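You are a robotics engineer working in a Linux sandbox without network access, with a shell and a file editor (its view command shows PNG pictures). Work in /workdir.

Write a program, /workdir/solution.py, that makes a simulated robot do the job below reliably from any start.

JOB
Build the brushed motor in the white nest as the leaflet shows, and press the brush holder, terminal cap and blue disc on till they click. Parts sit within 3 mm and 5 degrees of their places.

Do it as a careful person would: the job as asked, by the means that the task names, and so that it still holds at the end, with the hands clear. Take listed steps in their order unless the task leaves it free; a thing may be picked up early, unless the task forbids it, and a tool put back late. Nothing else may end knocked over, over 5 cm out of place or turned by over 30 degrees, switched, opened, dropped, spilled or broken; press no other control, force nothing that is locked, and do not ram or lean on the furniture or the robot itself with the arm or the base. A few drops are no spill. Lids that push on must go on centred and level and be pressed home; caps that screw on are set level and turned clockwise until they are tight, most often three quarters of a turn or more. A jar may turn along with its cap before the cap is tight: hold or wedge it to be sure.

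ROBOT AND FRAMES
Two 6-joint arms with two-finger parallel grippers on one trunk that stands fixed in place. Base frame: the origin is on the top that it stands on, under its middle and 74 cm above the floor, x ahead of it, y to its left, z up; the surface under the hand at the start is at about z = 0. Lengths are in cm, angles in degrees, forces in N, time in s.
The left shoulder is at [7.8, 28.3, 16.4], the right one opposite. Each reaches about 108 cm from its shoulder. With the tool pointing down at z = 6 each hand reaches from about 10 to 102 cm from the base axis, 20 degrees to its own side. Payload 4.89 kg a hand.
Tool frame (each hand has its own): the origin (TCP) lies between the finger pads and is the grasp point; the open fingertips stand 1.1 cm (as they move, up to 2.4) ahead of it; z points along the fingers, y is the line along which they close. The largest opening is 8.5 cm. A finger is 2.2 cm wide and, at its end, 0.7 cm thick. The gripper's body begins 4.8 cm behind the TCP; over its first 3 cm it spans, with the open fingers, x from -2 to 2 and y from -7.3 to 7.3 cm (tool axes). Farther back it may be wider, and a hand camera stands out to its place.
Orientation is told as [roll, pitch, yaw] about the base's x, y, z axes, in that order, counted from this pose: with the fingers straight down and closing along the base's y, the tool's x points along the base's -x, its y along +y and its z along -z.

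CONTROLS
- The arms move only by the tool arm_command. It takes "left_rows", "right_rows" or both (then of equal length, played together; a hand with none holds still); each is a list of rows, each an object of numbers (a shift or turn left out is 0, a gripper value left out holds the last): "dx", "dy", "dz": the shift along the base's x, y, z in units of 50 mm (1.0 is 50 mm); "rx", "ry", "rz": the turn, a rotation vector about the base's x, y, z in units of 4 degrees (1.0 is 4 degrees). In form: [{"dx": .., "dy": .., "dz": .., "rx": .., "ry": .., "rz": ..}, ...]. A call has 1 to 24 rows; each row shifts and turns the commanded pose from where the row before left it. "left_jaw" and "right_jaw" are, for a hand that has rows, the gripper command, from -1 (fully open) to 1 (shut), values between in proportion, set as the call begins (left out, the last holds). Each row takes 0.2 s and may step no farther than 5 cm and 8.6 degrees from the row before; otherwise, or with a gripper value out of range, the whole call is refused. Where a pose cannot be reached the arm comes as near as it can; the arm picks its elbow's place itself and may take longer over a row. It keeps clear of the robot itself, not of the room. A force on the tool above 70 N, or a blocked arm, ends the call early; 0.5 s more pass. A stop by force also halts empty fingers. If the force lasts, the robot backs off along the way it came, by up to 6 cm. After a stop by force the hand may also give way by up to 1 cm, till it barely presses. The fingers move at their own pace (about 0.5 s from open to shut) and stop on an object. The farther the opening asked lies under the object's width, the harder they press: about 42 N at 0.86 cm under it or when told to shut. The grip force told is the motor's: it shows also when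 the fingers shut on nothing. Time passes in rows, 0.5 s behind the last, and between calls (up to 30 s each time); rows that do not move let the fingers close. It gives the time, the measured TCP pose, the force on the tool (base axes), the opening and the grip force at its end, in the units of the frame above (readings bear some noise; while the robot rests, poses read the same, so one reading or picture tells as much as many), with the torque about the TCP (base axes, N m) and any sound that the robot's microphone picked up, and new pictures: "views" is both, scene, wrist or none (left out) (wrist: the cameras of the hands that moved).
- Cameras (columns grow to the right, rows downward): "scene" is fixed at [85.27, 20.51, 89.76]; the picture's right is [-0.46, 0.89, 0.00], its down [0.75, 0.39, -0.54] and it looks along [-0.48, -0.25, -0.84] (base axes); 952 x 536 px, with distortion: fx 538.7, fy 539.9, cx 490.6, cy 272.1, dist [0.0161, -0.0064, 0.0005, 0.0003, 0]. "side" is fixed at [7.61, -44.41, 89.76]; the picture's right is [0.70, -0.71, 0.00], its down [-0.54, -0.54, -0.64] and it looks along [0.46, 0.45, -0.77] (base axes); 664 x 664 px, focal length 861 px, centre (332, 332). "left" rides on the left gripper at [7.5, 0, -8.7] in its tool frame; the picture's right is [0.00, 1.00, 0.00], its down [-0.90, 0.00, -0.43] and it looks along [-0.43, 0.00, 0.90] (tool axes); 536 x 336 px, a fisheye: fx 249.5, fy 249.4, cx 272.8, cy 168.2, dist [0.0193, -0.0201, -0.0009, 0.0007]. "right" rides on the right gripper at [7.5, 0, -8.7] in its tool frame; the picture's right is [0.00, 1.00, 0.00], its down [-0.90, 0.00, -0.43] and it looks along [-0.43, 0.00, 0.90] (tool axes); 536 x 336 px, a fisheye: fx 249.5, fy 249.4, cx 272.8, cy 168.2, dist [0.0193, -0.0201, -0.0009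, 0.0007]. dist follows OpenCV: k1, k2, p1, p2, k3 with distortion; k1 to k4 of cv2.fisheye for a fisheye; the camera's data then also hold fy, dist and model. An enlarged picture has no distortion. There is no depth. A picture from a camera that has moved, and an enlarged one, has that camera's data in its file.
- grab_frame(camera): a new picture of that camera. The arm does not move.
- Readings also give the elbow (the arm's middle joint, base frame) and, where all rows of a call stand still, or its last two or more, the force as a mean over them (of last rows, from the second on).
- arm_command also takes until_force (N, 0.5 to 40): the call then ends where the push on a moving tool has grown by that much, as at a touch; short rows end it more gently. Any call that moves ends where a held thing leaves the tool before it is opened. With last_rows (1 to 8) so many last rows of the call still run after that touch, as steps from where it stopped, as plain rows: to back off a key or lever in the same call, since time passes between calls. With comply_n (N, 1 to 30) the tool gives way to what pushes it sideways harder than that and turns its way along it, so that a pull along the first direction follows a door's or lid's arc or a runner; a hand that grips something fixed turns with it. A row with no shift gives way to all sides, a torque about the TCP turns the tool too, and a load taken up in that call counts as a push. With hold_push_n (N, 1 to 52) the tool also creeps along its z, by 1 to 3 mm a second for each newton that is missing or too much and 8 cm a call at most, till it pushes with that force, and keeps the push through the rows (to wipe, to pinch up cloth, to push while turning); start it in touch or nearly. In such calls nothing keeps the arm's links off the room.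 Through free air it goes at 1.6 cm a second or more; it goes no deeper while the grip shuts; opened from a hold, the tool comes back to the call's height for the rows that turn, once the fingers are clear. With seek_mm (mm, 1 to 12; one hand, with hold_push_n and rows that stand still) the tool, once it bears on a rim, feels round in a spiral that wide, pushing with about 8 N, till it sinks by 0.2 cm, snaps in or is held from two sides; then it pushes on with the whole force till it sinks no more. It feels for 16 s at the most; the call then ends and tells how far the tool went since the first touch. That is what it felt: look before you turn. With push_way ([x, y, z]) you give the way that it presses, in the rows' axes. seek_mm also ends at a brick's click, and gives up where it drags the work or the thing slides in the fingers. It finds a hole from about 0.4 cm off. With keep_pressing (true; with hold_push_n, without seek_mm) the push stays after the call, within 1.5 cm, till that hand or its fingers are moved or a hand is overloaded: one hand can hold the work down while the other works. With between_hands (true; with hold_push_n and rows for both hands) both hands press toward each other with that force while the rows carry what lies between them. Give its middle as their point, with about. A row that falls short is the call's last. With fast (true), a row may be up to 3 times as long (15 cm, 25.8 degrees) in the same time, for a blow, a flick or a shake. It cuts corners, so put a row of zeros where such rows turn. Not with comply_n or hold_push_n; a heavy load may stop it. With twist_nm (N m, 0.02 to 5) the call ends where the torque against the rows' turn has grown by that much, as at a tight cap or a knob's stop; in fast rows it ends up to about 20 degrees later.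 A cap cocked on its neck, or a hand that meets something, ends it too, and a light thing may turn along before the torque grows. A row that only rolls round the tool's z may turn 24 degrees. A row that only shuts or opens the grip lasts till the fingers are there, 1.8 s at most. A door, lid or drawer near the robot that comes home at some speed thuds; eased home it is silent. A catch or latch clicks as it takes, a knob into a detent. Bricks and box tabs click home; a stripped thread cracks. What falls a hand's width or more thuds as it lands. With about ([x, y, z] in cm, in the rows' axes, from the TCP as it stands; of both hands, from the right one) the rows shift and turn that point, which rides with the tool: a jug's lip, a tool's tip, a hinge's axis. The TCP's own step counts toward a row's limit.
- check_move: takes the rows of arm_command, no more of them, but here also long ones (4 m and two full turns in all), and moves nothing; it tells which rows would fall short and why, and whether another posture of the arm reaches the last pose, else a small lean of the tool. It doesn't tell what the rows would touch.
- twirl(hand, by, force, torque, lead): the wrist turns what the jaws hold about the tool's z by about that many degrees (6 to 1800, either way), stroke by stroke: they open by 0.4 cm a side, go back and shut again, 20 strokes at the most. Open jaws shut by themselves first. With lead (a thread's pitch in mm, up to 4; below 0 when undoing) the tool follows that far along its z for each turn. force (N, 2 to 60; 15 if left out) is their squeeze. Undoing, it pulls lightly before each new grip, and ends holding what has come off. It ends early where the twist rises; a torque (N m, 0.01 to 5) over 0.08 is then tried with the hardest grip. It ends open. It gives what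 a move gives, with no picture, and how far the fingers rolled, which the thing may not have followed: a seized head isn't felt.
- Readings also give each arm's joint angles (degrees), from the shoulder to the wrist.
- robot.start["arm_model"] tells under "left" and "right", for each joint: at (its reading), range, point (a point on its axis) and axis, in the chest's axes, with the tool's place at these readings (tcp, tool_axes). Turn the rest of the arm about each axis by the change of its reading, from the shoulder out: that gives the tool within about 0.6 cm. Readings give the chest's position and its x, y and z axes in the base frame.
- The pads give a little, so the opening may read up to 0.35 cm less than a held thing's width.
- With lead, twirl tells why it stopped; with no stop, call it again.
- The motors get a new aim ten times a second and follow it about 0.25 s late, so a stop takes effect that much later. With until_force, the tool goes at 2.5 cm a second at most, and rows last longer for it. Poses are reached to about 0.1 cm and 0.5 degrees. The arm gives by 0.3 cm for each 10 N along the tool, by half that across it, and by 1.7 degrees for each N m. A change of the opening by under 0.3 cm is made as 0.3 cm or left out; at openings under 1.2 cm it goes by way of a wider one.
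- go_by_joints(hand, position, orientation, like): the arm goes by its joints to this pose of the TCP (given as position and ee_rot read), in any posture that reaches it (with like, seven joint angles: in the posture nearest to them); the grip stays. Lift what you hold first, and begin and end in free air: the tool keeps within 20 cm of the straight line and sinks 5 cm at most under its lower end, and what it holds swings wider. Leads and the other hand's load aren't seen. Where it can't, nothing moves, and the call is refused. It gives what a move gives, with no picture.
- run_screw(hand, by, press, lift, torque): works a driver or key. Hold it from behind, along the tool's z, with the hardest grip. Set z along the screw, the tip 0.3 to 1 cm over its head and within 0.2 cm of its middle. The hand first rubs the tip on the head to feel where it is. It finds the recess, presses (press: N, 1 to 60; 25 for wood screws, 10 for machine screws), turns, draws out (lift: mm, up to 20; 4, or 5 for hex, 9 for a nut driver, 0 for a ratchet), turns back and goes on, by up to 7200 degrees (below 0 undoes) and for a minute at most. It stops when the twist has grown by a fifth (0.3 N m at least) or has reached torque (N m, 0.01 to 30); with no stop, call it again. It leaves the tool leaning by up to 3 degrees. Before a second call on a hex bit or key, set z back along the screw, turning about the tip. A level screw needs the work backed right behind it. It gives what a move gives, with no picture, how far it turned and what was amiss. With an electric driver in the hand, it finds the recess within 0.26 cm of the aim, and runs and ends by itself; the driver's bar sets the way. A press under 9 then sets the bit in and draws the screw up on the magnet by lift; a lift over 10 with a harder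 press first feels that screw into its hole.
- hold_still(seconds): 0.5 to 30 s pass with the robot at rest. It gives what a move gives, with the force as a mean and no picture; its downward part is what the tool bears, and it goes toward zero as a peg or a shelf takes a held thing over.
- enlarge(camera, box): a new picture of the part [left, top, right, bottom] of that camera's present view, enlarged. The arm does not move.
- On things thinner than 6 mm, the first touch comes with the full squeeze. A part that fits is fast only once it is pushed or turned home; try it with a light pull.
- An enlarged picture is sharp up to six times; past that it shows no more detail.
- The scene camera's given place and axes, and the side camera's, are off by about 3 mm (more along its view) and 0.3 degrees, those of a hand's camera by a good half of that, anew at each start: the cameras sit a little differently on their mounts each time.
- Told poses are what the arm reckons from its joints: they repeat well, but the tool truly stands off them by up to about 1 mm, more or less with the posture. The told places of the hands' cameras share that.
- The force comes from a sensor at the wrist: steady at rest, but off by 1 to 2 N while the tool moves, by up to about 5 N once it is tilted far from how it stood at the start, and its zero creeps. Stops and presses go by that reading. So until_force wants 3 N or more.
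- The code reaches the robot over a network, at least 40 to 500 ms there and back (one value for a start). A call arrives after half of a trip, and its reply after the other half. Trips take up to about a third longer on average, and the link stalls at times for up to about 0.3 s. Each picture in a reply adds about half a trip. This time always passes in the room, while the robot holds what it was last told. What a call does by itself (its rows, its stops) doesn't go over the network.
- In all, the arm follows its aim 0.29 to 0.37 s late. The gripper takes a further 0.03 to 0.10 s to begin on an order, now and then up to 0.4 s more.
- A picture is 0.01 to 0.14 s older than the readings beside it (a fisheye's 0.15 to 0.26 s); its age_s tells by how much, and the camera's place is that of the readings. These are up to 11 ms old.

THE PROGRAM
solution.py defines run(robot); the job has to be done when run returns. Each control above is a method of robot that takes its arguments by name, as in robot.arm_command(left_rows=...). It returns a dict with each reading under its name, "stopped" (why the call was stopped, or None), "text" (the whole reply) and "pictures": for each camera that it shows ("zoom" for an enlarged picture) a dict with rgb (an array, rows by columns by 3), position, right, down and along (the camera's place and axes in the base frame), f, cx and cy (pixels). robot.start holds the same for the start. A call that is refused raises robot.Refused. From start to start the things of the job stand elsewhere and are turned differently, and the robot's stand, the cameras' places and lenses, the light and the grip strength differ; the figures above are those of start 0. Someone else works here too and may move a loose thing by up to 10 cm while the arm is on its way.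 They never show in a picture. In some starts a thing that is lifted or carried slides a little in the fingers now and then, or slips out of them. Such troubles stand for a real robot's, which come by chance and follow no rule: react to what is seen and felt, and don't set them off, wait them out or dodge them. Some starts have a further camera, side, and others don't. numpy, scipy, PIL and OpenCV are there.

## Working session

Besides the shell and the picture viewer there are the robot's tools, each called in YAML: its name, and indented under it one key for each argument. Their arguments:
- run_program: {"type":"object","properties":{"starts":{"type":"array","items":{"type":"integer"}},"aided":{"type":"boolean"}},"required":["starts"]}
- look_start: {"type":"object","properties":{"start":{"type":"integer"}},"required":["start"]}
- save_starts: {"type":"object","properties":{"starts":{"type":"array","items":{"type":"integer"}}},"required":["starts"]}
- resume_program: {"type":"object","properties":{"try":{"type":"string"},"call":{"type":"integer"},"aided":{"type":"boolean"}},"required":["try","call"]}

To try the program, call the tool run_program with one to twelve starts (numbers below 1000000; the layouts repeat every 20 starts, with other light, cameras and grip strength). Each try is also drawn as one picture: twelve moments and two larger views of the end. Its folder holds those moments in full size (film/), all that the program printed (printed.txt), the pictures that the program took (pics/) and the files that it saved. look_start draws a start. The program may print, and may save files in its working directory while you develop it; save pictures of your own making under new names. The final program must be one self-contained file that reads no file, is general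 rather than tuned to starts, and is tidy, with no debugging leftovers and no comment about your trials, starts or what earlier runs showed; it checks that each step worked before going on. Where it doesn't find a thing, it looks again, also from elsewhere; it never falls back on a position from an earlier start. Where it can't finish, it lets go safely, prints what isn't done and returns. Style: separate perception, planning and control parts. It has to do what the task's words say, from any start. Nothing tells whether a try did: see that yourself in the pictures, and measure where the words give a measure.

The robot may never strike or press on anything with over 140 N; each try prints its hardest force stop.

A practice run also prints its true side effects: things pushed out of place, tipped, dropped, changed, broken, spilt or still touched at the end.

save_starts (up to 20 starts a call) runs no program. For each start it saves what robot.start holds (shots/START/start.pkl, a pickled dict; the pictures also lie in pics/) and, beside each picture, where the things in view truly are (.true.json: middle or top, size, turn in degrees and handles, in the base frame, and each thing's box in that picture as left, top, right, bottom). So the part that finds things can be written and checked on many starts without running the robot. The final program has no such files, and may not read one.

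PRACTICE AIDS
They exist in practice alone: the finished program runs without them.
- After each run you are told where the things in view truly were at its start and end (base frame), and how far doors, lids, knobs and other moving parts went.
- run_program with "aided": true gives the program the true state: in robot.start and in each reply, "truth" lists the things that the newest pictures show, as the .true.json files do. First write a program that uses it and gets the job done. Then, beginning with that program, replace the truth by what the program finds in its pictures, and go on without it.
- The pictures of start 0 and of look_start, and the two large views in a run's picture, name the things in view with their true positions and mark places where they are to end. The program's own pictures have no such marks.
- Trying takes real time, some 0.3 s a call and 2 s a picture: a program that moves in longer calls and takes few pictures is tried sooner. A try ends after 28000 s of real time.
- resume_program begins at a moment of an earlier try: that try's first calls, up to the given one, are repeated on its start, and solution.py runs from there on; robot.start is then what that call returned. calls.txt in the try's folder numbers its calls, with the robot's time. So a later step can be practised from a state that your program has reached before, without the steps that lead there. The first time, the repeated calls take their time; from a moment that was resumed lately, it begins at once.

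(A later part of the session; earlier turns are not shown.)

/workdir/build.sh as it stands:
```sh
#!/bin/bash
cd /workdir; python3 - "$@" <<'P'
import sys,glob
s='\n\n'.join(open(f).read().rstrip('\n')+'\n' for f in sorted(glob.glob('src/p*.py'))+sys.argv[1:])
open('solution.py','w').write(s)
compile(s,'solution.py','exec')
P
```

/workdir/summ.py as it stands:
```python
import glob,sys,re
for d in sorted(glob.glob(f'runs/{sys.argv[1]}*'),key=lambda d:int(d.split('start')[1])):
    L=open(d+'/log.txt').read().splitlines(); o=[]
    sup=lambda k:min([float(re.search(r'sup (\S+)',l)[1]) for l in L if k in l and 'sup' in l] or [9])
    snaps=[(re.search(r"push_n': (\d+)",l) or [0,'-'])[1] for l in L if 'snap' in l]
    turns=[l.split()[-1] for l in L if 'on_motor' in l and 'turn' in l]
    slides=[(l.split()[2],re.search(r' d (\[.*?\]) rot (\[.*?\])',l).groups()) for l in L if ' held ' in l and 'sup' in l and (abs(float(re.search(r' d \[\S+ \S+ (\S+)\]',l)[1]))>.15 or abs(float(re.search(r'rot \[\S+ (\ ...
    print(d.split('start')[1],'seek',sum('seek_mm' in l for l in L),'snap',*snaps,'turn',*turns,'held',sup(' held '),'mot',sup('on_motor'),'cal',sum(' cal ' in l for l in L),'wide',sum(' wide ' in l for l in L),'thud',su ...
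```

run_program:
  starts: [200,201,202,203,204,205,206,207,208,209,210,211]

```text
start 200: the program ran to its end; ended at 283 s after 187 calls; force stops 0; side effects: none; picture: runs/034_start200/film.png
truly, at the start (base frame, cm): large motor can middle [35.1, 8.8, 3.0], turned 99.0 degrees; flux sleeve middle [32.1, 18.2, 1.6], turned -115.0 degrees; ferrite magnet ring middle [27.8, 10.4, 1.8], turned -4.0 degrees; large wound rotor middle [37.0, -14.0, 6.3], turned -90.0 degrees; brush holder middle [42.7, -0.4, 0.8], turned 31.0 degrees; terminal cap middle [24.7, -12.1, 0.8], turned 26.0 degrees; speed sensor disc middle [31.2, -11.8, 0.7], turned 100.0 degrees; leaflet middle [57.8, 7.1, 13.3], turned -88.0 degrees; parts bin middle [65.5, -48.0, 3.0], turned -87.0 degrees; parts bin middle [65.5, 48.0, 3.0], turned -93.0 degrees
truly, at the end (base frame, cm): large motor can middle [32.0, 0.0, 6.2], turned 44.0 degrees; flux sleeve middle [32.0, 0.0, 6.0], turned -131.0 degrees; ferrite magnet ring middle [32.0, 0.0, 6.0], turned -17.0 degrees; large wound rotor middle [32.0, 0.0, 7.2], turned -75.0 degrees; brush holder middle [32.0, 0.0, 9.6], turned 91.0 degrees; terminal cap middle [32.0, 0.0, 10.9], turned 90.0 degrees; speed sensor disc middle [32.0, 0.0, 12.6], turned 126.0 degrees; leaflet middle [57.8, 7.1, 13.3], turned -88.0 degrees

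start 201: the program ran to its end; ended at 265 s after 187 calls; force stops 0; side effects: none; picture: runs/034_start201/film.png
truly, at the start (base frame, cm): large motor can middle [29.6, 18.9, 3.0], turned -96.0 degrees; flux sleeve middle [2.3, 19.4, 1.6], turned 63.0 degrees; ferrite magnet ring middle [19.2, 3.9, 1.8], turned -146.0 degrees; large wound rotor middle [27.0, 1.0, 6.3], turned -90.0 degrees; brush holder middle [11.0, -4.1, 0.8], turned 175.0 degrees; terminal cap middle [24.2, -7.8, 0.8], turned -169.0 degrees; speed sensor disc middle [32.5, 11.5, 0.7], turned -118.0 degrees; leaflet middle [49.9, 7.2, 13.3], turned -84.0 degrees; parts bin middle [55.5, 63.0, 3.0], turned -93.0 degrees; parts bin middle [55.5, -33.0, 3.0], turned -87.0 degrees
truly, at the end (base frame, cm): large motor can middle [22.0, 15.0, 6.2], turned -95.0 degrees; flux sleeve middle [22.0, 15.0, 6.0], turned 48.0 degrees; ferrite magnet ring middle [22.0, 15.0, 6.0], turned -129.0 degrees; large wound rotor middle [22.0, 14.9, 7.2], turned -75.0 degrees; brush holder middle [22.0, 15.0, 9.6], turned 91.0 degrees; terminal cap middle [22.0, 15.0, 10.9], turned -90.0 degrees; speed sensor disc middle [22.0, 14.9, 12.6], turned -108.0 degrees; leaflet middle [49.9, 7.2, 13.3], turned -84.0 degrees

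start 202: the program ran to its end; ended at 264 s after 189 calls; force stops 0; side effects: none; picture: runs/034_start202/film.png
truly, at the start (base frame, cm): large motor can middle [20.3, 19.0, 3.0], turned 128.0 degrees; flux sleeve middle [10.7, 14.9, 1.6], turned -15.0 degrees; ferrite magnet ring middle [25.7, 31.6, 1.8], turned 60.0 degrees; large wound rotor middle [22.0, -9.0, 6.3], turned -90.0 degrees; brush holder middle [27.6, -1.9, 0.8], turned 37.0 degrees; terminal cap middle [22.6, -19.1, 0.8], turned -46.0 degrees; speed sensor disc middle [14.3, -5.1, 0.7], turned 23.0 degrees; leaflet middle [43.4, 4.2, 13.3], turned -94.0 degrees; parts bin middle [50.5, 53.0, 3.0], turned -93.0 degrees
truly, at the end (base frame, cm): large motor can middle [17.0, 5.0, 6.2], turned 113.0 degrees; flux sleeve middle [17.0, 5.0, 6.0], turned -31.0 degrees; ferrite magnet ring middle [17.0, 5.0, 6.0], turned 59.0 degrees; large wound rotor middle [17.0, 4.9, 7.2], turned -75.0 degrees; brush holder middle [17.0, 5.0, 9.6], turned 89.0 degrees; terminal cap middle [17.0, 5.0, 10.9], turned 90.0 degrees; speed sensor disc middle [17.0, 4.9, 12.6], turned 36.0 degrees; leaflet middle [43.4, 4.2, 13.3], turned -94.0 degrees

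start 203: the program ran to its end; ended at 351 s after 209 calls; force stops 0; side effects: none; picture: runs/034_start203/film.png
truly, at the start (base frame, cm): large motor can middle [25.9, 20.4, 3.0], turned 95.0 degrees; flux sleeve middle [45.4, 22.1, 1.6], turned 94.0 degrees; ferrite magnet ring middle [26.5, -5.3, 1.8], turned 80.0 degrees; large wound rotor middle [42.0, -19.0, 6.3], turned -90.0 degrees; brush holder middle [47.8, -10.1, 0.8], turned -177.0 degrees; terminal cap middle [38.2, 9.2, 0.8], turned 17.0 degrees; speed sensor disc middle [35.6, -28.1, 0.7], turned 169.0 degrees; parts bin middle [70.5, -53.0, 3.0], turned -87.0 degrees; leaflet middle [65.5, -0.1, 13.3], turned -89.0 degrees; parts bin middle [70.5, 43.0, 3.0], turned -93.0 degrees
truly, at the end (base frame, cm): large motor can middle [37.0, -5.0, 6.2], turned 70.0 degrees; flux sleeve middle [37.0, -5.0, 6.0], turned 84.0 degrees; ferrite magnet ring middle [37.0, -5.0, 6.0], turned 66.0 degrees; large wound rotor middle [36.9, -5.0, 7.2], turned -72.0 degrees; brush holder middle [37.0, -5.0, 9.6], turned -89.0 degrees; terminal cap middle [37.0, -5.0, 10.9], turned 90.0 degrees; speed sensor disc middle [36.9, -5.0, 12.6], turned -161.0 degrees; leaflet middle [65.5, -0.1, 13.3], turned -89.0 degrees
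The can needs another attempt: stopped in row 8 (right hand): the held thing left the tool; the commanded pose is now the measured one.

start 204: the program ran to its end; ended at 378 s after 256 calls; force stops 0; side effects: none; picture: runs/034_start204/film.png
truly, at the start (base frame, cm): large motor can middle [26.0, -11.2, 3.0], turned -36.0 degrees; flux sleeve middle [24.4, 6.9, 1.6], turned -175.0 degrees; ferrite magnet ring middle [25.3, 15.1, 1.8], turned 26.0 degrees; large wound rotor middle [42.0, -19.0, 6.3], turned -90.0 degrees; brush holder middle [40.0, 7.2, 0.8], turned -88.0 degrees; terminal cap middle [47.9, -9.6, 0.8], turned 118.0 degrees; speed sensor disc middle [9.4, -17.6, 0.7], turned -30.0 degrees; leaflet middle [62.5, -8.0, 13.3], turned -89.0 degrees; parts bin middle [70.5, -53.0, 3.0], turned -87.0 degrees; parts bin middle [70.5, 43.0, 3.0], turned -93.0 degrees
truly, at the end (base frame, cm): large motor can middle [37.0, -5.0, 6.2], turned -35.0 degrees; flux sleeve middle [37.0, -5.0, 6.0], turned 156.0 degrees; ferrite magnet ring middle [37.0, -5.0, 6.0], turned -5.0 degrees; large wound rotor middle [37.0, -5.0, 7.2], turned -75.0 degrees; brush holder middle [37.0, -5.0, 9.6], turned -90.0 degrees; terminal cap middle [37.0, -5.0, 10.9], turned 91.0 degrees; speed sensor disc middle [37.0, -5.0, 12.6], turned -36.0 degrees; leaflet middle [62.5, -8.0, 13.3], turned -89.0 degrees

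start 205: the program ran to its end; ended at 278 s after 183 calls; force stops 0; side effects: none; picture: runs/034_start205/film.png
truly, at the start (base frame, cm): large motor can middle [25.4, 22.8, 3.0], turned 71.0 degrees; flux sleeve middle [17.5, 19.8, 1.6], turned -5.0 degrees; ferrite magnet ring middle [11.4, 6.5, 1.8], turned 48.0 degrees; large wound rotor middle [27.0, -4.0, 6.3], turned -90.0 degrees; brush holder middle [34.2, -8.8, 0.8], turned -102.0 degrees; terminal cap middle [6.4, -10.3, 0.8], turned 141.0 degrees; speed sensor disc middle [14.3, -15.6, 0.7], turned 73.0 degrees; leaflet middle [41.7, 22.3, 13.3], turned -83.0 degrees; parts bin middle [55.5, -38.0, 3.0], turned -87.0 degrees
truly, at the end (base frame, cm): large motor can middle [22.0, 10.0, 6.2], turned 55.0 degrees; flux sleeve middle [22.0, 10.0, 6.0], turned -20.0 degrees; ferrite magnet ring middle [22.0, 10.0, 6.0], turned 19.0 degrees; large wound rotor middle [22.0, 10.0, 7.2], turned -75.0 degrees; brush holder middle [22.0, 10.0, 9.6], turned -90.0 degrees; terminal cap middle [22.0, 10.0, 10.9], turned 90.0 degrees; speed sensor disc middle [22.0, 10.0, 12.6], turned 90.0 degrees; leaflet middle [41.7, 22.3, 13.3], turned -83.0 degrees

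start 206: the program ran to its end; ended at 295 s after 184 calls; force stops 0; side effects: none; picture: runs/034_start206/film.png
truly, at the start (base frame, cm): large motor can middle [18.1, 11.5, 3.0], turned -130.0 degrees; flux sleeve middle [19.1, 31.3, 1.6], turned -69.0 degrees; ferrite magnet ring middle [16.6, 21.1, 1.8], turned 170.0 degrees; large wound rotor middle [32.0, -9.0, 6.3], turned -90.0 degrees; brush holder middle [20.8, -20.6, 0.8], turned -168.0 degrees; terminal cap middle [1.3, -14.5, 0.8], turned 59.0 degrees; speed sensor disc middle [18.7, -6.8, 0.7], turned -140.0 degrees; leaflet middle [48.0, 5.6, 13.3], turned -85.0 degrees; parts bin middle [60.5, -43.0, 3.0], turned -87.0 degrees; parts bin middle [60.5, 53.0, 3.0], turned -93.0 degrees
truly, at the end (base frame, cm): large motor can middle [27.0, 5.0, 6.2], turned -145.0 degrees; flux sleeve middle [27.0, 4.9, 6.0], turned -85.0 degrees; ferrite magnet ring middle [27.0, 4.9, 6.0], turned 158.0 degrees; large wound rotor middle [27.1, 5.0, 7.2], turned -75.0 degrees; brush holder middle [27.0, 5.0, 9.6], turned -91.0 degrees; terminal cap middle [27.0, 5.0, 10.9], turned 90.0 degrees; speed sensor disc middle [27.1, 5.0, 12.6], turned -144.0 degrees; leaflet middle [48.0, 5.6, 13.3], turned -85.0 degrees

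start 207: the program ran to its end; ended at 394 s after 254 calls; force stops 0; side effects: none; picture: runs/034_start207/film.png
truly, at the start (base frame, cm): large motor can middle [43.6, -7.8, 3.0], turned -126.0 degrees; flux sleeve middle [31.7, 10.2, 1.6], turned 94.0 degrees; ferrite magnet ring middle [35.9, 17.5, 1.8], turned 162.0 degrees; large wound rotor middle [42.0, -19.0, 6.3], turned -90.0 degrees; brush holder middle [13.5, 1.8, 0.8], turned -6.0 degrees; terminal cap middle [27.7, -34.2, 0.8], turned -85.0 degrees; speed sensor disc middle [25.4, 6.7, 0.7], turned -38.0 degrees; leaflet middle [63.2, 1.8, 13.3], turned -74.0 degrees; parts bin middle [70.5, 43.0, 3.0], turned -93.0 degrees
truly, at the end (base frame, cm): large motor can middle [37.0, -5.0, 6.2], turned -127.0 degrees; flux sleeve middle [37.0, -5.0, 6.0], turned 77.0 degrees; ferrite magnet ring middle [37.0, -5.0, 6.0], turned 144.0 degrees; large wound rotor middle [37.0, -4.9, 7.2], turned -76.0 degrees; brush holder middle [37.0, -5.0, 9.6], turned -90.0 degrees; terminal cap middle [37.0, -5.0, 10.9], turned -90.0 degrees; speed sensor disc middle [37.0, -5.0, 12.6], turned -37.0 degrees; leaflet middle [63.2, 1.8, 13.3], turned -74.0 degrees

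start 208: the program ran to its end; ended at 303 s after 186 calls; force stops 0; side effects: none; picture: runs/034_start208/film.png
truly, at the start (base frame, cm): large motor can middle [27.6, -4.0, 3.0], turned -160.0 degrees; flux sleeve middle [38.5, 20.8, 1.6], turned 160.0 degrees; ferrite magnet ring middle [28.4, 33.3, 1.8], turned 169.0 degrees; large wound rotor middle [37.0, -4.0, 6.3], turned -90.0 degrees; brush holder middle [34.4, -21.7, 0.8], turned -58.0 degrees; terminal cap middle [41.7, 8.8, 0.8], turned 96.0 degrees; speed sensor disc middle [22.9, -13.7, 0.7], turned -43.0 degrees; leaflet middle [58.4, 13.2, 13.3], turned -96.0 degrees; parts bin middle [65.5, -38.0, 3.0], turned -87.0 degrees
truly, at the end (base frame, cm): large motor can middle [32.0, 10.0, 6.2], turned -161.0 degrees; flux sleeve middle [32.0, 9.9, 6.0], turned 158.0 degrees; ferrite magnet ring middle [32.0, 10.0, 6.0], turned 153.0 degrees; large wound rotor middle [32.0, 10.0, 7.2], turned -75.0 degrees; brush holder middle [32.0, 10.0, 9.6], turned 90.0 degrees; terminal cap middle [32.0, 10.0, 10.9], turned 90.0 degrees; speed sensor disc middle [32.0, 10.0, 12.6], turned -18.0 degrees; leaflet middle [58.4, 13.2, 13.3], turned -96.0 degrees

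start 209: the program ran to its end; ended at 295 s after 188 calls; force stops 0; side effects: none; picture: runs/034_start209/film.png
truly, at the start (base frame, cm): large motor can middle [27.0, 7.1, 3.0], turned 180.0 degrees; flux sleeve middle [26.1, -12.4, 1.6], turned 13.0 degrees; ferrite magnet ring middle [20.5, -2.4, 1.8], turned 0.0 degrees; large wound rotor middle [42.0, -19.0, 6.3], turned -90.0 degrees; brush holder middle [49.3, 6.8, 0.8], turned -61.0 degrees; terminal cap middle [34.4, -30.6, 0.8], turned -49.0 degrees; speed sensor disc middle [41.6, 9.1, 0.7], turned 57.0 degrees; leaflet middle [66.1, -5.6, 13.3], turned -89.0 degrees; parts bin middle [70.5, 43.0, 3.0], turned -93.0 degrees
truly, at the end (base frame, cm): large motor can middle [37.0, -5.1, 6.2], turned 166.0 degrees; flux sleeve middle [37.0, -5.0, 6.0], turned 13.0 degrees; ferrite magnet ring middle [37.0, -5.0, 6.0], turned -11.0 degrees; large wound rotor middle [36.9, -5.1, 7.2], turned -75.0 degrees; brush holder middle [37.0, -5.1, 9.6], turned -92.0 degrees; terminal cap middle [37.0, -5.1, 10.9], turned 90.0 degrees; speed sensor disc middle [36.9, -5.1, 12.6], turned 54.0 degrees; leaflet middle [66.1, -5.6, 13.3], turned -89.0 degrees

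start 210: the program ran to its end; ended at 301 s after 193 calls; force stops 0; side effects: none; picture: runs/034_start210/film.png
truly, at the start (base frame, cm): large motor can middle [29.4, 21.0, 3.0], turned 166.0 degrees; flux sleeve middle [27.4, 37.0, 1.6], turned -94.0 degrees; ferrite magnet ring middle [12.4, 22.8, 1.8], turned -124.0 degrees; large wound rotor middle [27.0, -4.0, 6.3], turned -90.0 degrees; brush holder middle [32.3, -12.2, 0.8], turned 142.0 degrees; terminal cap middle [21.9, -18.9, 0.8], turned 23.0 degrees; speed sensor disc middle [12.5, 16.0, 0.7], turned -101.0 degrees; leaflet middle [49.2, 10.5, 13.3], turned -91.0 degrees; parts bin middle [55.5, 58.0, 3.0], turned -93.0 degrees
truly, at the end (base frame, cm): large motor can middle [22.0, 10.0, 6.2], turned 165.0 degrees; flux sleeve middle [22.0, 10.0, 6.0], turned -94.0 degrees; ferrite magnet ring middle [21.9, 10.0, 6.0], turned -137.0 degrees; large wound rotor middle [21.9, 10.0, 7.2], turned -75.0 degrees; brush holder middle [22.0, 10.0, 9.6], turned -91.0 degrees; terminal cap middle [22.0, 10.0, 10.9], turned 90.0 degrees; speed sensor disc middle [21.9, 10.0, 12.6], turned -108.0 degrees; leaflet middle [49.2, 10.5, 13.3], turned -91.0 degrees
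The brush holder needs another attempt: it was not as it had been seen.

start 211: the program ran to its end; ended at 438 s after 294 calls; force stops 0; side effects: none; picture: runs/034_start211/film.png
truly, at the start (base frame, cm): large motor can middle [19.3, 20.7, 3.0], turned 100.0 degrees; flux sleeve middle [28.5, 19.2, 1.6], turned -28.0 degrees; ferrite magnet ring middle [28.4, 9.1, 1.8], turned -30.0 degrees; large wound rotor middle [27.0, -14.0, 6.3], turned -90.0 degrees; brush holder middle [2.9, -27.2, 0.8], turned 45.0 degrees; terminal cap middle [-0.8, -12.6, 0.8], turned -83.0 degrees; speed sensor disc middle [12.7, -10.6, 0.7], turned 153.0 degrees; leaflet middle [50.6, 7.6, 13.3], turned -96.0 degrees; parts bin middle [55.5, 48.0, 3.0], turned -93.0 degrees; parts bin middle [55.5, -48.0, 3.0], turned -87.0 degrees
truly, at the end (base frame, cm): large motor can middle [22.0, 0.0, 6.2], turned 87.0 degrees; flux sleeve middle [22.1, 0.0, 6.0], turned -28.0 degrees; ferrite magnet ring middle [22.1, 0.0, 6.0], turned -29.0 degrees; large wound rotor middle [22.0, 0.0, 7.2], turned -74.0 degrees; brush holder middle [22.0, 0.0, 9.6], turned 91.0 degrees; terminal cap middle [22.0, 0.0, 10.9], turned -90.0 degrees; speed sensor disc middle [22.0, 0.0, 12.6], turned 144.0 degrees; leaflet middle [50.6, 7.6, 13.3], turned -96.0 degrees
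```

```bash
cd /workdir; python3 summ.py 034 | cut -c1-260; ls runs | tail -3; diff -rq src src_033; tail -3 solution.py | cut -c1-100
```

```text
200 seek 1 snap 35 35 25 turn -88.5 90.0 -0.2 89.7 held 0.73 mot 0.61 cal 1 wide 4 thud 0 real 773 
201 seek 0 snap 45 25 35 turn -89.7 90.0 0.5 -89.9 held 0.74 mot 0.66 cal 1 wide 4 thud 0 real 681 [('can', ('[0.07 0.01 0.30]', '[-0.0 0.6 0.0]'))]
202 seek 1 snap 45 25 45 turn 89.1 89.8 -0.0 89.9 held 0.75 mot 0.69 cal 1 wide 4 thud 0 real 698 
203 seek 1 snap 35 35 35 turn -89.6 -89.9 1.2 -89.8 held 0.74 mot 0.74 cal 1 wide 6 thud 0 real 978 
204 seek 0 snap 45 35 25 turn -89.5 -89.6 0.4 -89.3 held 0.71 mot 0.67 cal 2 wide 4 thud 0 real 903 
205 seek 0 snap 25 15 25 turn 89.6 -89.5 -0.4 -89.9 held 0.75 mot 0.76 cal 1 wide 4 thud 0 real 691 
206 seek 0 snap 35 25 25 turn 89.8 -89.7 -0.0 -89.9 held 0.74 mot 0.75 cal 1 wide 4 thud 0 real 759 
207 seek 0 snap 35 35 25 turn 89.7 -89.6 -0.7 -89.7 held 0.77 mot 0.62 cal 2 wide 4 thud 0 real 911 
208 seek 0 snap 35 25 25 turn 89.7 -89.5 0.2 89.9 held 0.73 mot 0.68 cal 1 wide 4 thud 0 real 743 
209 seek 1 snap 35 25 35 turn 89.4 -89.9 0.1 -89.9 held 0.73 mot 0.72 cal 1 wide 4 thud 0 real 738 
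210 seek 0 snap 25 25 25 turn 89.4 89.9 -0.3 89.7 held 0.7 mot 0.72 cal 1 wide 5 thud 0 real 725 
211 seek 0 snap 25 30 25 turn -89.8 -89.6 -89.5 -0.1 -89.8 held 0.74 mot 0.63 cal 2 wide 4 thud 0 real 1062 
034_start209
034_start210
034_start211
def _give_up(self):
    import traceback; _say(traceback.format_exc()); _gu(self)
Assembly.give_up=_give_up
```

```bash
cd /workdir; ./build.sh; cp solution.py clean_035.py; python3 -m pyflakes solution.py 2>&1 | head; grep -n -i "open(\|pickle\|truth\|start [0-9]\|trial\|debug" solution.py | head; wc -l solution.py
```

```text
python3.13: No module named pyflakes
1778 solution.py
```

run_program:
  starts: [212,213,214,215,216,217,218,219,220,221,222,223]

```text
start 212: the program ran to its end; ended at 330 s after 184 calls; force stops 0; side effects: none; picture: runs/035_start212/film.png
truly, at the start (base frame, cm): large motor can middle [40.6, 4.0, 3.0], turned 106.0 degrees; flux sleeve middle [32.8, 40.2, 1.6], turned 171.0 degrees; ferrite magnet ring middle [10.6, 14.2, 1.8], turned -136.0 degrees; large wound rotor middle [37.0, -4.0, 6.3], turned -90.0 degrees; brush holder middle [37.2, -12.1, 0.8], turned -48.0 degrees; terminal cap middle [15.9, 6.8, 0.8], turned 68.0 degrees; speed sensor disc middle [22.3, 15.0, 0.7], turned -6.0 degrees; leaflet middle [60.0, 18.1, 13.3], turned -99.0 degrees; parts bin middle [65.5, 58.0, 3.0], turned -93.0 degrees
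truly, at the end (base frame, cm): large motor can middle [32.0, 10.0, 6.2], turned 106.0 degrees; flux sleeve middle [32.0, 10.0, 6.0], turned 157.0 degrees; ferrite magnet ring middle [32.0, 10.0, 6.0], turned -170.0 degrees; large wound rotor middle [32.0, 10.0, 7.2], turned -75.0 degrees; brush holder middle [32.0, 10.0, 9.6], turned -90.0 degrees; terminal cap middle [32.0, 10.0, 10.9], turned 90.0 degrees; speed sensor disc middle [32.0, 10.0, 12.6], turned -17.0 degrees; leaflet middle [60.0, 18.1, 13.3], turned -99.0 degrees
The motor is built.

start 213: the program ran to its end; ended at 274 s after 188 calls; force stops 0; side effects: none; picture: runs/035_start213/film.png
truly, at the start (base frame, cm): large motor can middle [11.1, 22.3, 3.0], turned -42.0 degrees; flux sleeve middle [19.0, 28.2, 1.6], turned -100.0 degrees; ferrite magnet ring middle [30.5, 7.4, 1.8], turned -50.0 degrees; large wound rotor middle [27.0, 1.0, 6.3], turned -90.0 degrees; brush holder middle [12.1, 4.2, 0.8], turned 130.0 degrees; terminal cap middle [13.2, -4.6, 0.8], turned 33.0 degrees; speed sensor disc middle [25.2, -14.5, 0.7], turned -126.0 degrees; parts bin middle [55.5, 63.0, 3.0], turned -93.0 degrees; leaflet middle [49.1, 20.2, 13.3], turned -100.0 degrees; parts bin middle [55.5, -33.0, 3.0], turned -87.0 degrees
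truly, at the end (base frame, cm): large motor can middle [22.0, 15.0, 6.2], turned -57.0 degrees; flux sleeve middle [22.0, 15.0, 6.0], turned -114.0 degrees; ferrite magnet ring middle [22.0, 15.0, 6.0], turned -37.0 degrees; large wound rotor middle [22.0, 15.0, 7.2], turned -74.0 degrees; brush holder middle [22.0, 15.0, 9.6], turned 89.0 degrees; terminal cap middle [22.0, 15.0, 10.9], turned -90.0 degrees; speed sensor disc middle [22.0, 15.0, 12.6], turned -106.0 degrees; leaflet middle [49.1, 20.2, 13.3], turned -100.0 degrees
The motor is built.

start 214: the program ran to its end; ended at 322 s after 184 calls; force stops 0; side effects: none; picture: runs/035_start214/film.png
truly, at the start (base frame, cm): large motor can middle [33.7, 5.7, 3.0], turned 13.0 degrees; flux sleeve middle [10.6, 28.1, 1.6], turned -157.0 degrees; ferrite magnet ring middle [25.9, 36.9, 1.8], turned -106.0 degrees; large wound rotor middle [27.0, 1.0, 6.3], turned -90.0 degrees; brush holder middle [34.0, 16.6, 0.8], turned 64.0 degrees; terminal cap middle [18.4, 4.0, 0.8], turned 14.0 degrees; speed sensor disc middle [19.1, -10.8, 0.7], turned -47.0 degrees; leaflet middle [50.3, 18.5, 13.3], turned -84.0 degrees; parts bin middle [55.5, 63.0, 3.0], turned -93.0 degrees
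truly, at the end (base frame, cm): large motor can middle [22.0, 15.0, 6.2], turned 12.0 degrees; flux sleeve middle [22.0, 15.0, 6.0], turned -172.0 degrees; ferrite magnet ring middle [22.0, 15.0, 6.0], turned -110.0 degrees; large wound rotor middle [22.0, 15.0, 7.2], turned -75.0 degrees; brush holder middle [22.0, 15.0, 9.6], turned 88.0 degrees; terminal cap middle [22.0, 15.0, 10.9], turned 90.0 degrees; speed sensor disc middle [22.0, 15.0, 12.6], turned -36.0 degrees; leaflet middle [50.3, 18.5, 13.3], turned -84.0 degrees
The motor is built.

start 215: the program ran to its end; ended at 346 s after 251 calls; force stops 0; side effects: none; picture: runs/035_start215/film.png
truly, at the start (base frame, cm): large motor can middle [14.9, 24.0, 3.0], turned -66.0 degrees; flux sleeve middle [23.2, 22.0, 1.6], turned -145.0 degrees; ferrite magnet ring middle [9.0, -9.2, 1.8], turned 69.0 degrees; large wound rotor middle [17.0, -9.0, 6.3], turned -90.0 degrees; brush holder middle [20.0, -19.7, 0.8], turned 93.0 degrees; terminal cap middle [25.1, -27.6, 0.8], turned -164.0 degrees; speed sensor disc middle [0.0, 11.7, 0.7], turned -19.0 degrees; parts bin middle [45.5, 53.0, 3.0], turned -93.0 degrees; leaflet middle [39.4, 16.0, 13.3], turned -91.0 degrees
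truly, at the end (base frame, cm): large motor can middle [12.0, 5.0, 6.2], turned -66.0 degrees; flux sleeve middle [12.0, 5.0, 6.0], turned -145.0 degrees; ferrite magnet ring middle [12.0, 5.1, 6.0], turned -3.0 degrees; large wound rotor middle [12.0, 5.1, 7.2], turned -75.0 degrees; brush holder middle [12.0, 5.0, 9.6], turned 90.0 degrees; terminal cap middle [12.0, 5.0, 10.9], turned 90.0 degrees; speed sensor disc middle [12.0, 5.1, 12.6], turned -1.0 degrees; leaflet middle [39.4, 16.0, 13.3], turned -91.0 degrees
The motor is built.

start 216: the program ran to its end; ended at 299 s after 191 calls; force stops 0; side effects: none; picture: runs/035_start216/film.png
truly, at the start (base frame, cm): large motor can middle [33.3, -12.7, 3.0], turned -119.0 degrees; flux sleeve middle [42.1, 17.6, 1.6], turned -26.0 degrees; ferrite magnet ring middle [27.7, 14.9, 1.8], turned 43.0 degrees; large wound rotor middle [42.0, -9.0, 6.3], turned -90.0 degrees; brush holder middle [24.5, 5.1, 0.8], turned 115.0 degrees; terminal cap middle [44.1, -25.0, 0.8], turned 16.0 degrees; speed sensor disc middle [25.3, -14.8, 0.7], turned -25.0 degrees; leaflet middle [61.1, 9.3, 13.3], turned -89.0 degrees; parts bin middle [70.5, -43.0, 3.0], turned -87.0 degrees; parts bin middle [70.5, 53.0, 3.0], turned -93.0 degrees
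truly, at the end (base frame, cm): large motor can middle [37.0, 4.9, 6.2], turned -104.0 degrees; flux sleeve middle [37.0, 4.9, 6.0], turned -25.0 degrees; ferrite magnet ring middle [37.0, 4.9, 6.0], turned 30.0 degrees; large wound rotor middle [37.0, 4.9, 7.2], turned -75.0 degrees; brush holder middle [37.0, 4.9, 9.6], turned 89.0 degrees; terminal cap middle [37.0, 4.9, 10.9], turned 90.0 degrees; speed sensor disc middle [37.0, 4.9, 12.6], turned -18.0 degrees; leaflet middle [61.1, 9.3, 13.3], turned -89.0 degrees
The motor is built.

start 217: the program ran to its end; ended at 263 s after 182 calls; force stops 0; side effects: none; picture: runs/035_start217/film.png
truly, at the start (base frame, cm): large motor can middle [24.0, 3.5, 3.0], turned 176.0 degrees; flux sleeve middle [20.7, 33.0, 1.6], turned -97.0 degrees; ferrite magnet ring middle [44.6, 8.8, 1.8], turned -111.0 degrees; large wound rotor middle [37.0, -4.0, 6.3], turned -90.0 degrees; brush holder middle [35.7, -15.4, 0.8], turned 47.0 degrees; terminal cap middle [13.7, -14.6, 0.8], turned -37.0 degrees; speed sensor disc middle [24.8, 17.5, 0.7], turned 155.0 degrees; parts bin middle [65.5, 58.0, 3.0], turned -93.0 degrees; leaflet middle [60.3, 8.5, 13.3], turned -85.0 degrees; parts bin middle [65.5, -38.0, 3.0], turned -87.0 degrees
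truly, at the end (base frame, cm): large motor can middle [32.0, 10.0, 6.2], turned 177.0 degrees; flux sleeve middle [32.0, 10.0, 6.0], turned -112.0 degrees; ferrite magnet ring middle [32.0, 10.0, 6.0], turned -111.0 degrees; large wound rotor middle [31.9, 10.0, 7.2], turned -75.0 degrees; brush holder middle [32.0, 10.0, 9.6], turned 90.0 degrees; terminal cap middle [32.0, 10.0, 10.9], turned -90.0 degrees; speed sensor disc middle [31.9, 10.0, 12.6], turned 163.0 degrees; leaflet middle [60.3, 8.5, 13.3], turned -85.0 degrees
The motor is built.

start 218: the program ran to its end; ended at 348 s after 253 calls; force stops 0; side effects: none; picture: runs/035_start218/film.png
truly, at the start (base frame, cm): large motor can middle [19.3, 23.3, 3.0], turned 55.0 degrees; flux sleeve middle [30.2, 30.9, 1.6], turned -124.0 degrees; ferrite magnet ring middle [8.7, 8.0, 1.8], turned 159.0 degrees; large wound rotor middle [32.0, -9.0, 6.3], turned -90.0 degrees; brush holder middle [25.1, -27.3, 0.8], turned 70.0 degrees; terminal cap middle [35.0, 4.2, 0.8], turned -28.0 degrees; speed sensor disc middle [35.0, 14.1, 0.7], turned 26.0 degrees; leaflet middle [51.9, 14.9, 13.3], turned -90.0 degrees; parts bin middle [60.5, 53.0, 3.0], turned -93.0 degrees; parts bin middle [60.5, -43.0, 3.0], turned -87.0 degrees
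truly, at the end (base frame, cm): large motor can middle [27.0, 5.0, 6.2], turned 41.0 degrees; flux sleeve middle [27.0, 5.0, 6.0], turned -139.0 degrees; ferrite magnet ring middle [27.0, 5.1, 6.0], turned 27.0 degrees; large wound rotor middle [27.0, 5.0, 7.2], turned -75.0 degrees; brush holder middle [27.0, 5.0, 9.6], turned 90.0 degrees; terminal cap middle [27.0, 5.0, 10.9], turned 90.0 degrees; speed sensor disc middle [27.0, 5.0, 12.6], turned 19.0 degrees; leaflet middle [51.9, 14.9, 13.3], turned -90.0 degrees
The motor is built.

start 219: the program ran to its end; ended at 585 s after 342 calls; force stops 0; side effects: none; picture: runs/035_start219/film.png
truly, at the start (base frame, cm): large motor can middle [46.9, 3.1, 3.0], turned 161.0 degrees; flux sleeve middle [18.7, 31.7, 1.6], turned -116.0 degrees; ferrite magnet ring middle [30.0, 15.9, 1.8], turned 61.0 degrees; large wound rotor middle [42.0, -9.0, 6.3], turned -90.0 degrees; brush holder middle [41.5, -27.8, 0.8], turned 110.0 degrees; terminal cap middle [40.8, 16.9, 0.8], turned -114.0 degrees; speed sensor disc middle [22.7, -17.8, 0.7], turned -135.0 degrees; leaflet middle [63.0, -3.0, 13.3], turned -93.0 degrees; parts bin middle [70.5, -43.0, 3.0], turned -87.0 degrees
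truly, at the end (base frame, cm): large motor can middle [37.0, 5.0, 6.2], turned 161.0 degrees; flux sleeve middle [36.9, 5.0, 6.0], turned -161.0 degrees; ferrite magnet ring middle [36.9, 5.0, 6.0], turned 86.0 degrees; large wound rotor middle [36.9, 5.0, 7.2], turned -64.0 degrees; brush holder middle [37.0, 5.0, 9.6], turned 90.0 degrees; terminal cap middle [37.0, 5.0, 10.9], turned -90.0 degrees; speed sensor disc middle [36.9, 5.0, 12.6], turned -125.0 degrees; leaflet middle [63.0, -3.0, 13.3], turned -93.0 degrees
The magnet ring needs another attempt: stopped in row 5 (right hand): the held thing left the tool; the commanded pose is now the measured one.
The rotor needs another attempt: stopped in row 5 (right hand): the held thing left the tool; the commanded pose is now the measured one.
The brush holder needs another attempt: stopped in row 24 (right hand): the held thing left the tool; the commanded pose is now the measured one.
The motor is built.

start 220: the program ran to its end; ended at 599 s after 412 calls; force stops 0; side effects: none; picture: runs/035_start220/film.png
truly, at the start (base frame, cm): large motor can middle [35.1, 8.8, 3.0], turned 99.0 degrees; flux sleeve middle [32.1, 18.3, 1.6], turned -115.0 degrees; ferrite magnet ring middle [27.8, 10.4, 1.8], turned -4.0 degrees; large wound rotor middle [37.0, -14.0, 6.3], turned -90.0 degrees; brush holder middle [42.7, -0.4, 0.8], turned 31.0 degrees; terminal cap middle [24.8, -12.1, 0.8], turned 26.0 degrees; speed sensor disc middle [31.2, -11.8, 0.7], turned 100.0 degrees; leaflet middle [57.8, 7.2, 13.3], turned -88.0 degrees; parts bin middle [65.5, 48.0, 3.0], turned -93.0 degrees
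truly, at the end (base frame, cm): large motor can middle [32.0, 0.0, 6.2], turned -82.0 degrees; flux sleeve middle [32.0, 0.0, 6.0], turned -116.0 degrees; ferrite magnet ring middle [32.0, 0.0, 6.0], turned -7.0 degrees; large wound rotor middle [31.9, 0.0, 7.2], turned -90.0 degrees; brush holder middle [32.0, 0.0, 9.6], turned -90.0 degrees; terminal cap middle [32.0, 0.0, 10.9], turned -90.0 degrees; speed sensor disc middle [31.9, 0.0, 12.6], turned 108.0 degrees; leaflet middle [57.8, 7.2, 13.3], turned -88.0 degrees
The can needs another attempt: stopped in row 10 (right hand): the held thing left the tool; the commanded pose is now the measured one.
The can needs another attempt: stopped in row 9 (right hand): the held thing left the tool; the commanded pose is now the measured one.
The can needs another attempt: stopped in row 9 (left hand): the held thing left the tool; the commanded pose is now the measured one.
The motor is built.

start 221: the program ran to its end; ended at 322 s after 187 calls; force stops 0; side effects: none; picture: runs/035_start221/film.png
truly, at the start (base frame, cm): large motor can middle [29.6, 19.0, 3.0], turned -96.0 degrees; flux sleeve middle [2.3, 19.4, 1.6], turned 63.0 degrees; ferrite magnet ring middle [19.2, 3.9, 1.8], turned -146.0 degrees; large wound rotor middle [27.0, 1.0, 6.3], turned -90.0 degrees; brush holder middle [11.0, -4.1, 0.8], turned 175.0 degrees; terminal cap middle [24.2, -7.8, 0.8], turned -169.0 degrees; speed sensor disc middle [32.5, 11.5, 0.7], turned -118.0 degrees; leaflet middle [49.9, 7.2, 13.3], turned -84.0 degrees; parts bin middle [55.5, 63.0, 3.0], turned -93.0 degrees; parts bin middle [55.5, -33.0, 3.0], turned -87.0 degrees
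truly, at the end (base frame, cm): large motor can middle [22.0, 15.0, 6.2], turned -94.0 degrees; flux sleeve middle [22.0, 15.0, 6.0], turned 48.0 degrees; ferrite magnet ring middle [22.0, 15.0, 6.0], turned -123.0 degrees; large wound rotor middle [22.0, 14.9, 7.2], turned -75.0 degrees; brush holder middle [22.0, 15.0, 9.6], turned 91.0 degrees; terminal cap middle [22.0, 15.0, 10.9], turned -89.0 degrees; speed sensor disc middle [22.0, 14.9, 12.6], turned -108.0 degrees; leaflet middle [49.9, 7.2, 13.3], turned -84.0 degrees
The motor is built.

start 222: the program ran to its end; ended at 498 s after 284 calls; force stops 0; side effects: none; picture: runs/035_start222/film.png
truly, at the start (base frame, cm): large motor can middle [20.3, 19.0, 3.0], turned 128.0 degrees; flux sleeve middle [10.7, 14.9, 1.6], turned -15.0 degrees; ferrite magnet ring middle [25.7, 31.6, 1.8], turned 60.0 degrees; large wound rotor middle [22.0, -9.0, 6.3], turned -90.0 degrees; brush holder middle [27.6, -1.9, 0.8], turned 37.0 degrees; terminal cap middle [22.6, -19.1, 0.8], turned -46.0 degrees; speed sensor disc middle [14.3, -5.1, 0.7], turned 23.0 degrees; leaflet middle [43.4, 4.2, 13.3], turned -94.0 degrees; parts bin middle [50.5, 53.0, 3.0], turned -93.0 degrees
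truly, at the end (base frame, cm): large motor can middle [17.0, 5.0, 6.2], turned 114.0 degrees; flux sleeve middle [17.0, 5.0, 6.0], turned -24.0 degrees; ferrite magnet ring middle [17.1, 5.0, 6.0], turned 72.0 degrees; large wound rotor middle [17.0, 4.9, 7.2], turned -75.0 degrees; brush holder middle [17.0, 5.0, 9.6], turned 90.0 degrees; terminal cap middle [17.0, 5.0, 10.9], turned -90.0 degrees; speed sensor disc middle [17.0, 4.9, 12.6], turned 19.0 degrees; leaflet middle [43.4, 4.2, 13.3], turned -94.0 degrees
The flux sleeve needs another attempt: stopped in row 5 (right hand): the held thing left the tool; the commanded pose is now the measured one.
The terminal cap needs another attempt: stopped in row 9 (right hand): the held thing left the tool; the commanded pose is now the measured one.
The terminal cap needs another attempt: stopped in row 16 (right hand): the held thing left the tool; the commanded pose is now the measured one.
The motor is built.

start 223: the program ran to its end; ended at 294 s after 186 calls; force stops 0; side effects: none; picture: runs/035_start223/film.png
truly, at the start (base frame, cm): large motor can middle [25.9, 20.4, 3.0], turned 95.0 degrees; flux sleeve middle [45.4, 22.1, 1.6], turned 94.0 degrees; ferrite magnet ring middle [26.5, -5.3, 1.8], turned 80.0 degrees; large wound rotor middle [42.0, -19.0, 6.3], turned -90.0 degrees; brush holder middle [47.8, -10.1, 0.8], turned -177.0 degrees; terminal cap middle [38.2, 9.2, 0.8], turned 17.0 degrees; speed sensor disc middle [35.6, -28.1, 0.7], turned 169.0 degrees; leaflet middle [65.5, -0.1, 13.3], turned -89.0 degrees; parts bin middle [70.5, -53.0, 3.0], turned -87.0 degrees
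truly, at the end (base frame, cm): large motor can middle [37.0, -5.0, 6.2], turned 66.0 degrees; flux sleeve middle [36.9, -5.0, 6.0], turned 79.0 degrees; ferrite magnet ring middle [36.9, -5.0, 6.0], turned 64.0 degrees; large wound rotor middle [36.9, -5.0, 7.2], turned -74.0 degrees; brush holder middle [37.0, -5.0, 9.6], turned -90.0 degrees; terminal cap middle [37.0, -5.0, 10.9], turned 90.0 degrees; speed sensor disc middle [36.9, -5.0, 12.6], turned -161.0 degrees; leaflet middle [65.5, -0.1, 13.3], turned -89.0 degrees
The motor is built.
```

View /workdir/runs/035_start220/film.png

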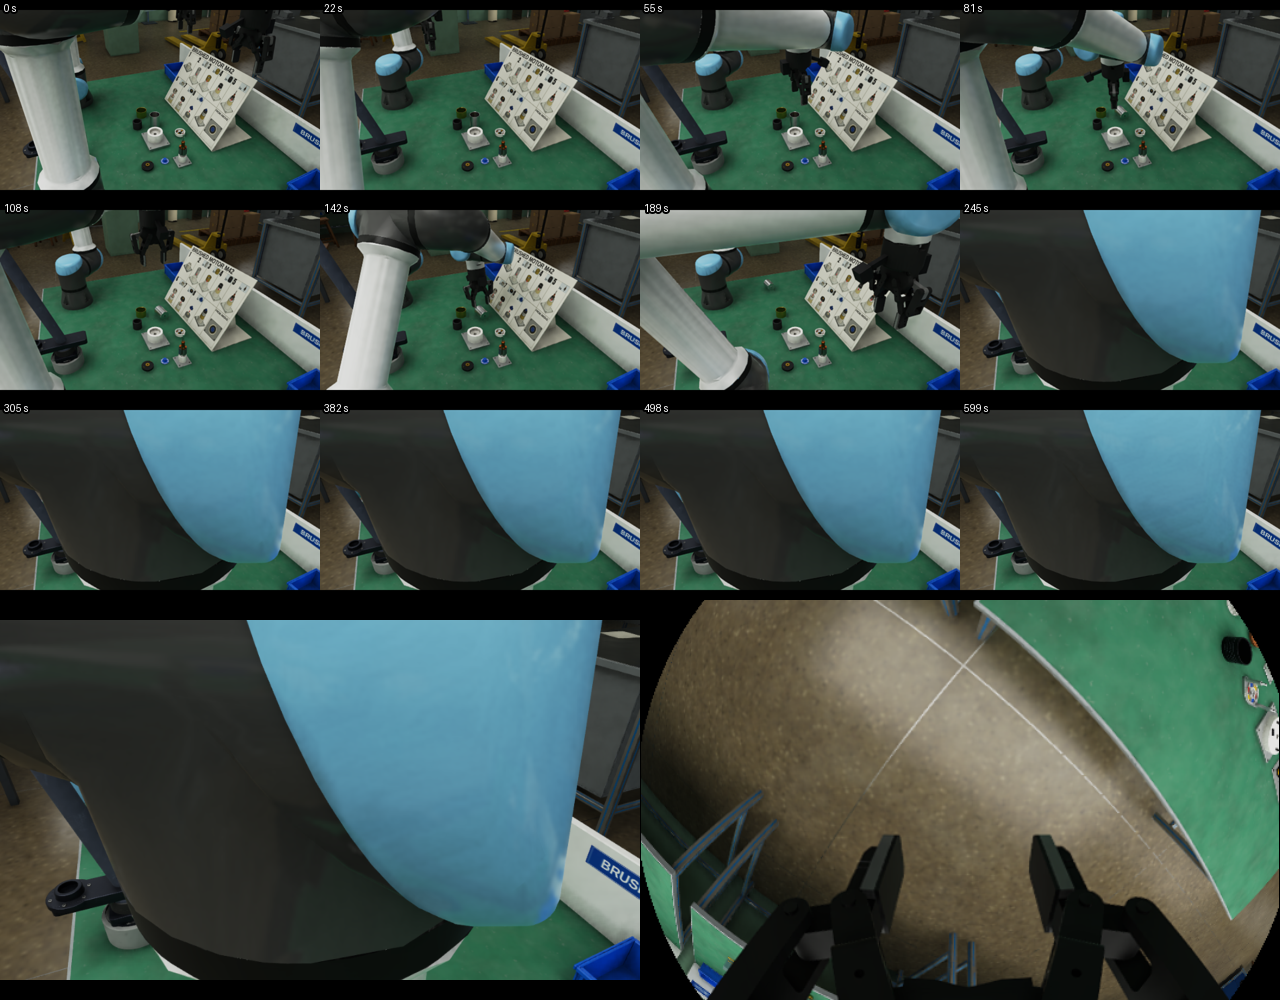

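```bash
cd /workdir; cmp solution.py clean_035.py && echo same; ls runs/035_start220/film | head -20; cat mont.py
```

```text
same
00_0s.png
01_22s.png
02_55s.png
03_81s.png
04_108s.png
05_142s.png
06_189s.png
07_245s.png
08_305s.png
09_382s.png
10_498s.png
11_599s.png
import sys, cv2, numpy as np
def mont(files, out, cols=2, w=None):
    ims=[cv2.imread(f) if isinstance(f,str) else f for f in files]
    if w: ims=[cv2.resize(i,(w,int(i.shape[0]*w/i.shape[1])),interpolation=cv2.INTER_AREA if w<i.shape[1] else cv2.INTER_CUBIC) for i in ims]
    H=max(i.shape[0] for i in ims); W=max(i.shape[1] for i in ims)
    rows=(len(ims)+cols-1)//cols
    o=np.zeros((rows*H,cols*W,3),np.uint8)
    for k,i in enumerate(ims):
        o[(k//cols)*H:(k//cols)*H+i.shape[0],(k%cols)*W:(k%cols)*W+i.shape[1]]=i
    cv2.imwrite(out,o)
if __name__=='__main__':
    mont(sys.argv[4:],sys.argv[1],int(sys.argv[2]),int(sys.argv[3]) or None)
```

```bash
cd /workdir; f=""; for s in $(seq 212 223); do f="$f $(ls runs/035_start$s/pics/*.png | sort -V | tail -1)"; done; echo $f | tr ' ' '\n' | head -3; python3 mont.py pics/m.png 4 320 $f
```

```text
runs/035_start212/pics/219_zoom.png
runs/035_start213/pics/221_zoom.png
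runs/035_start214/pics/220_zoom.png
```

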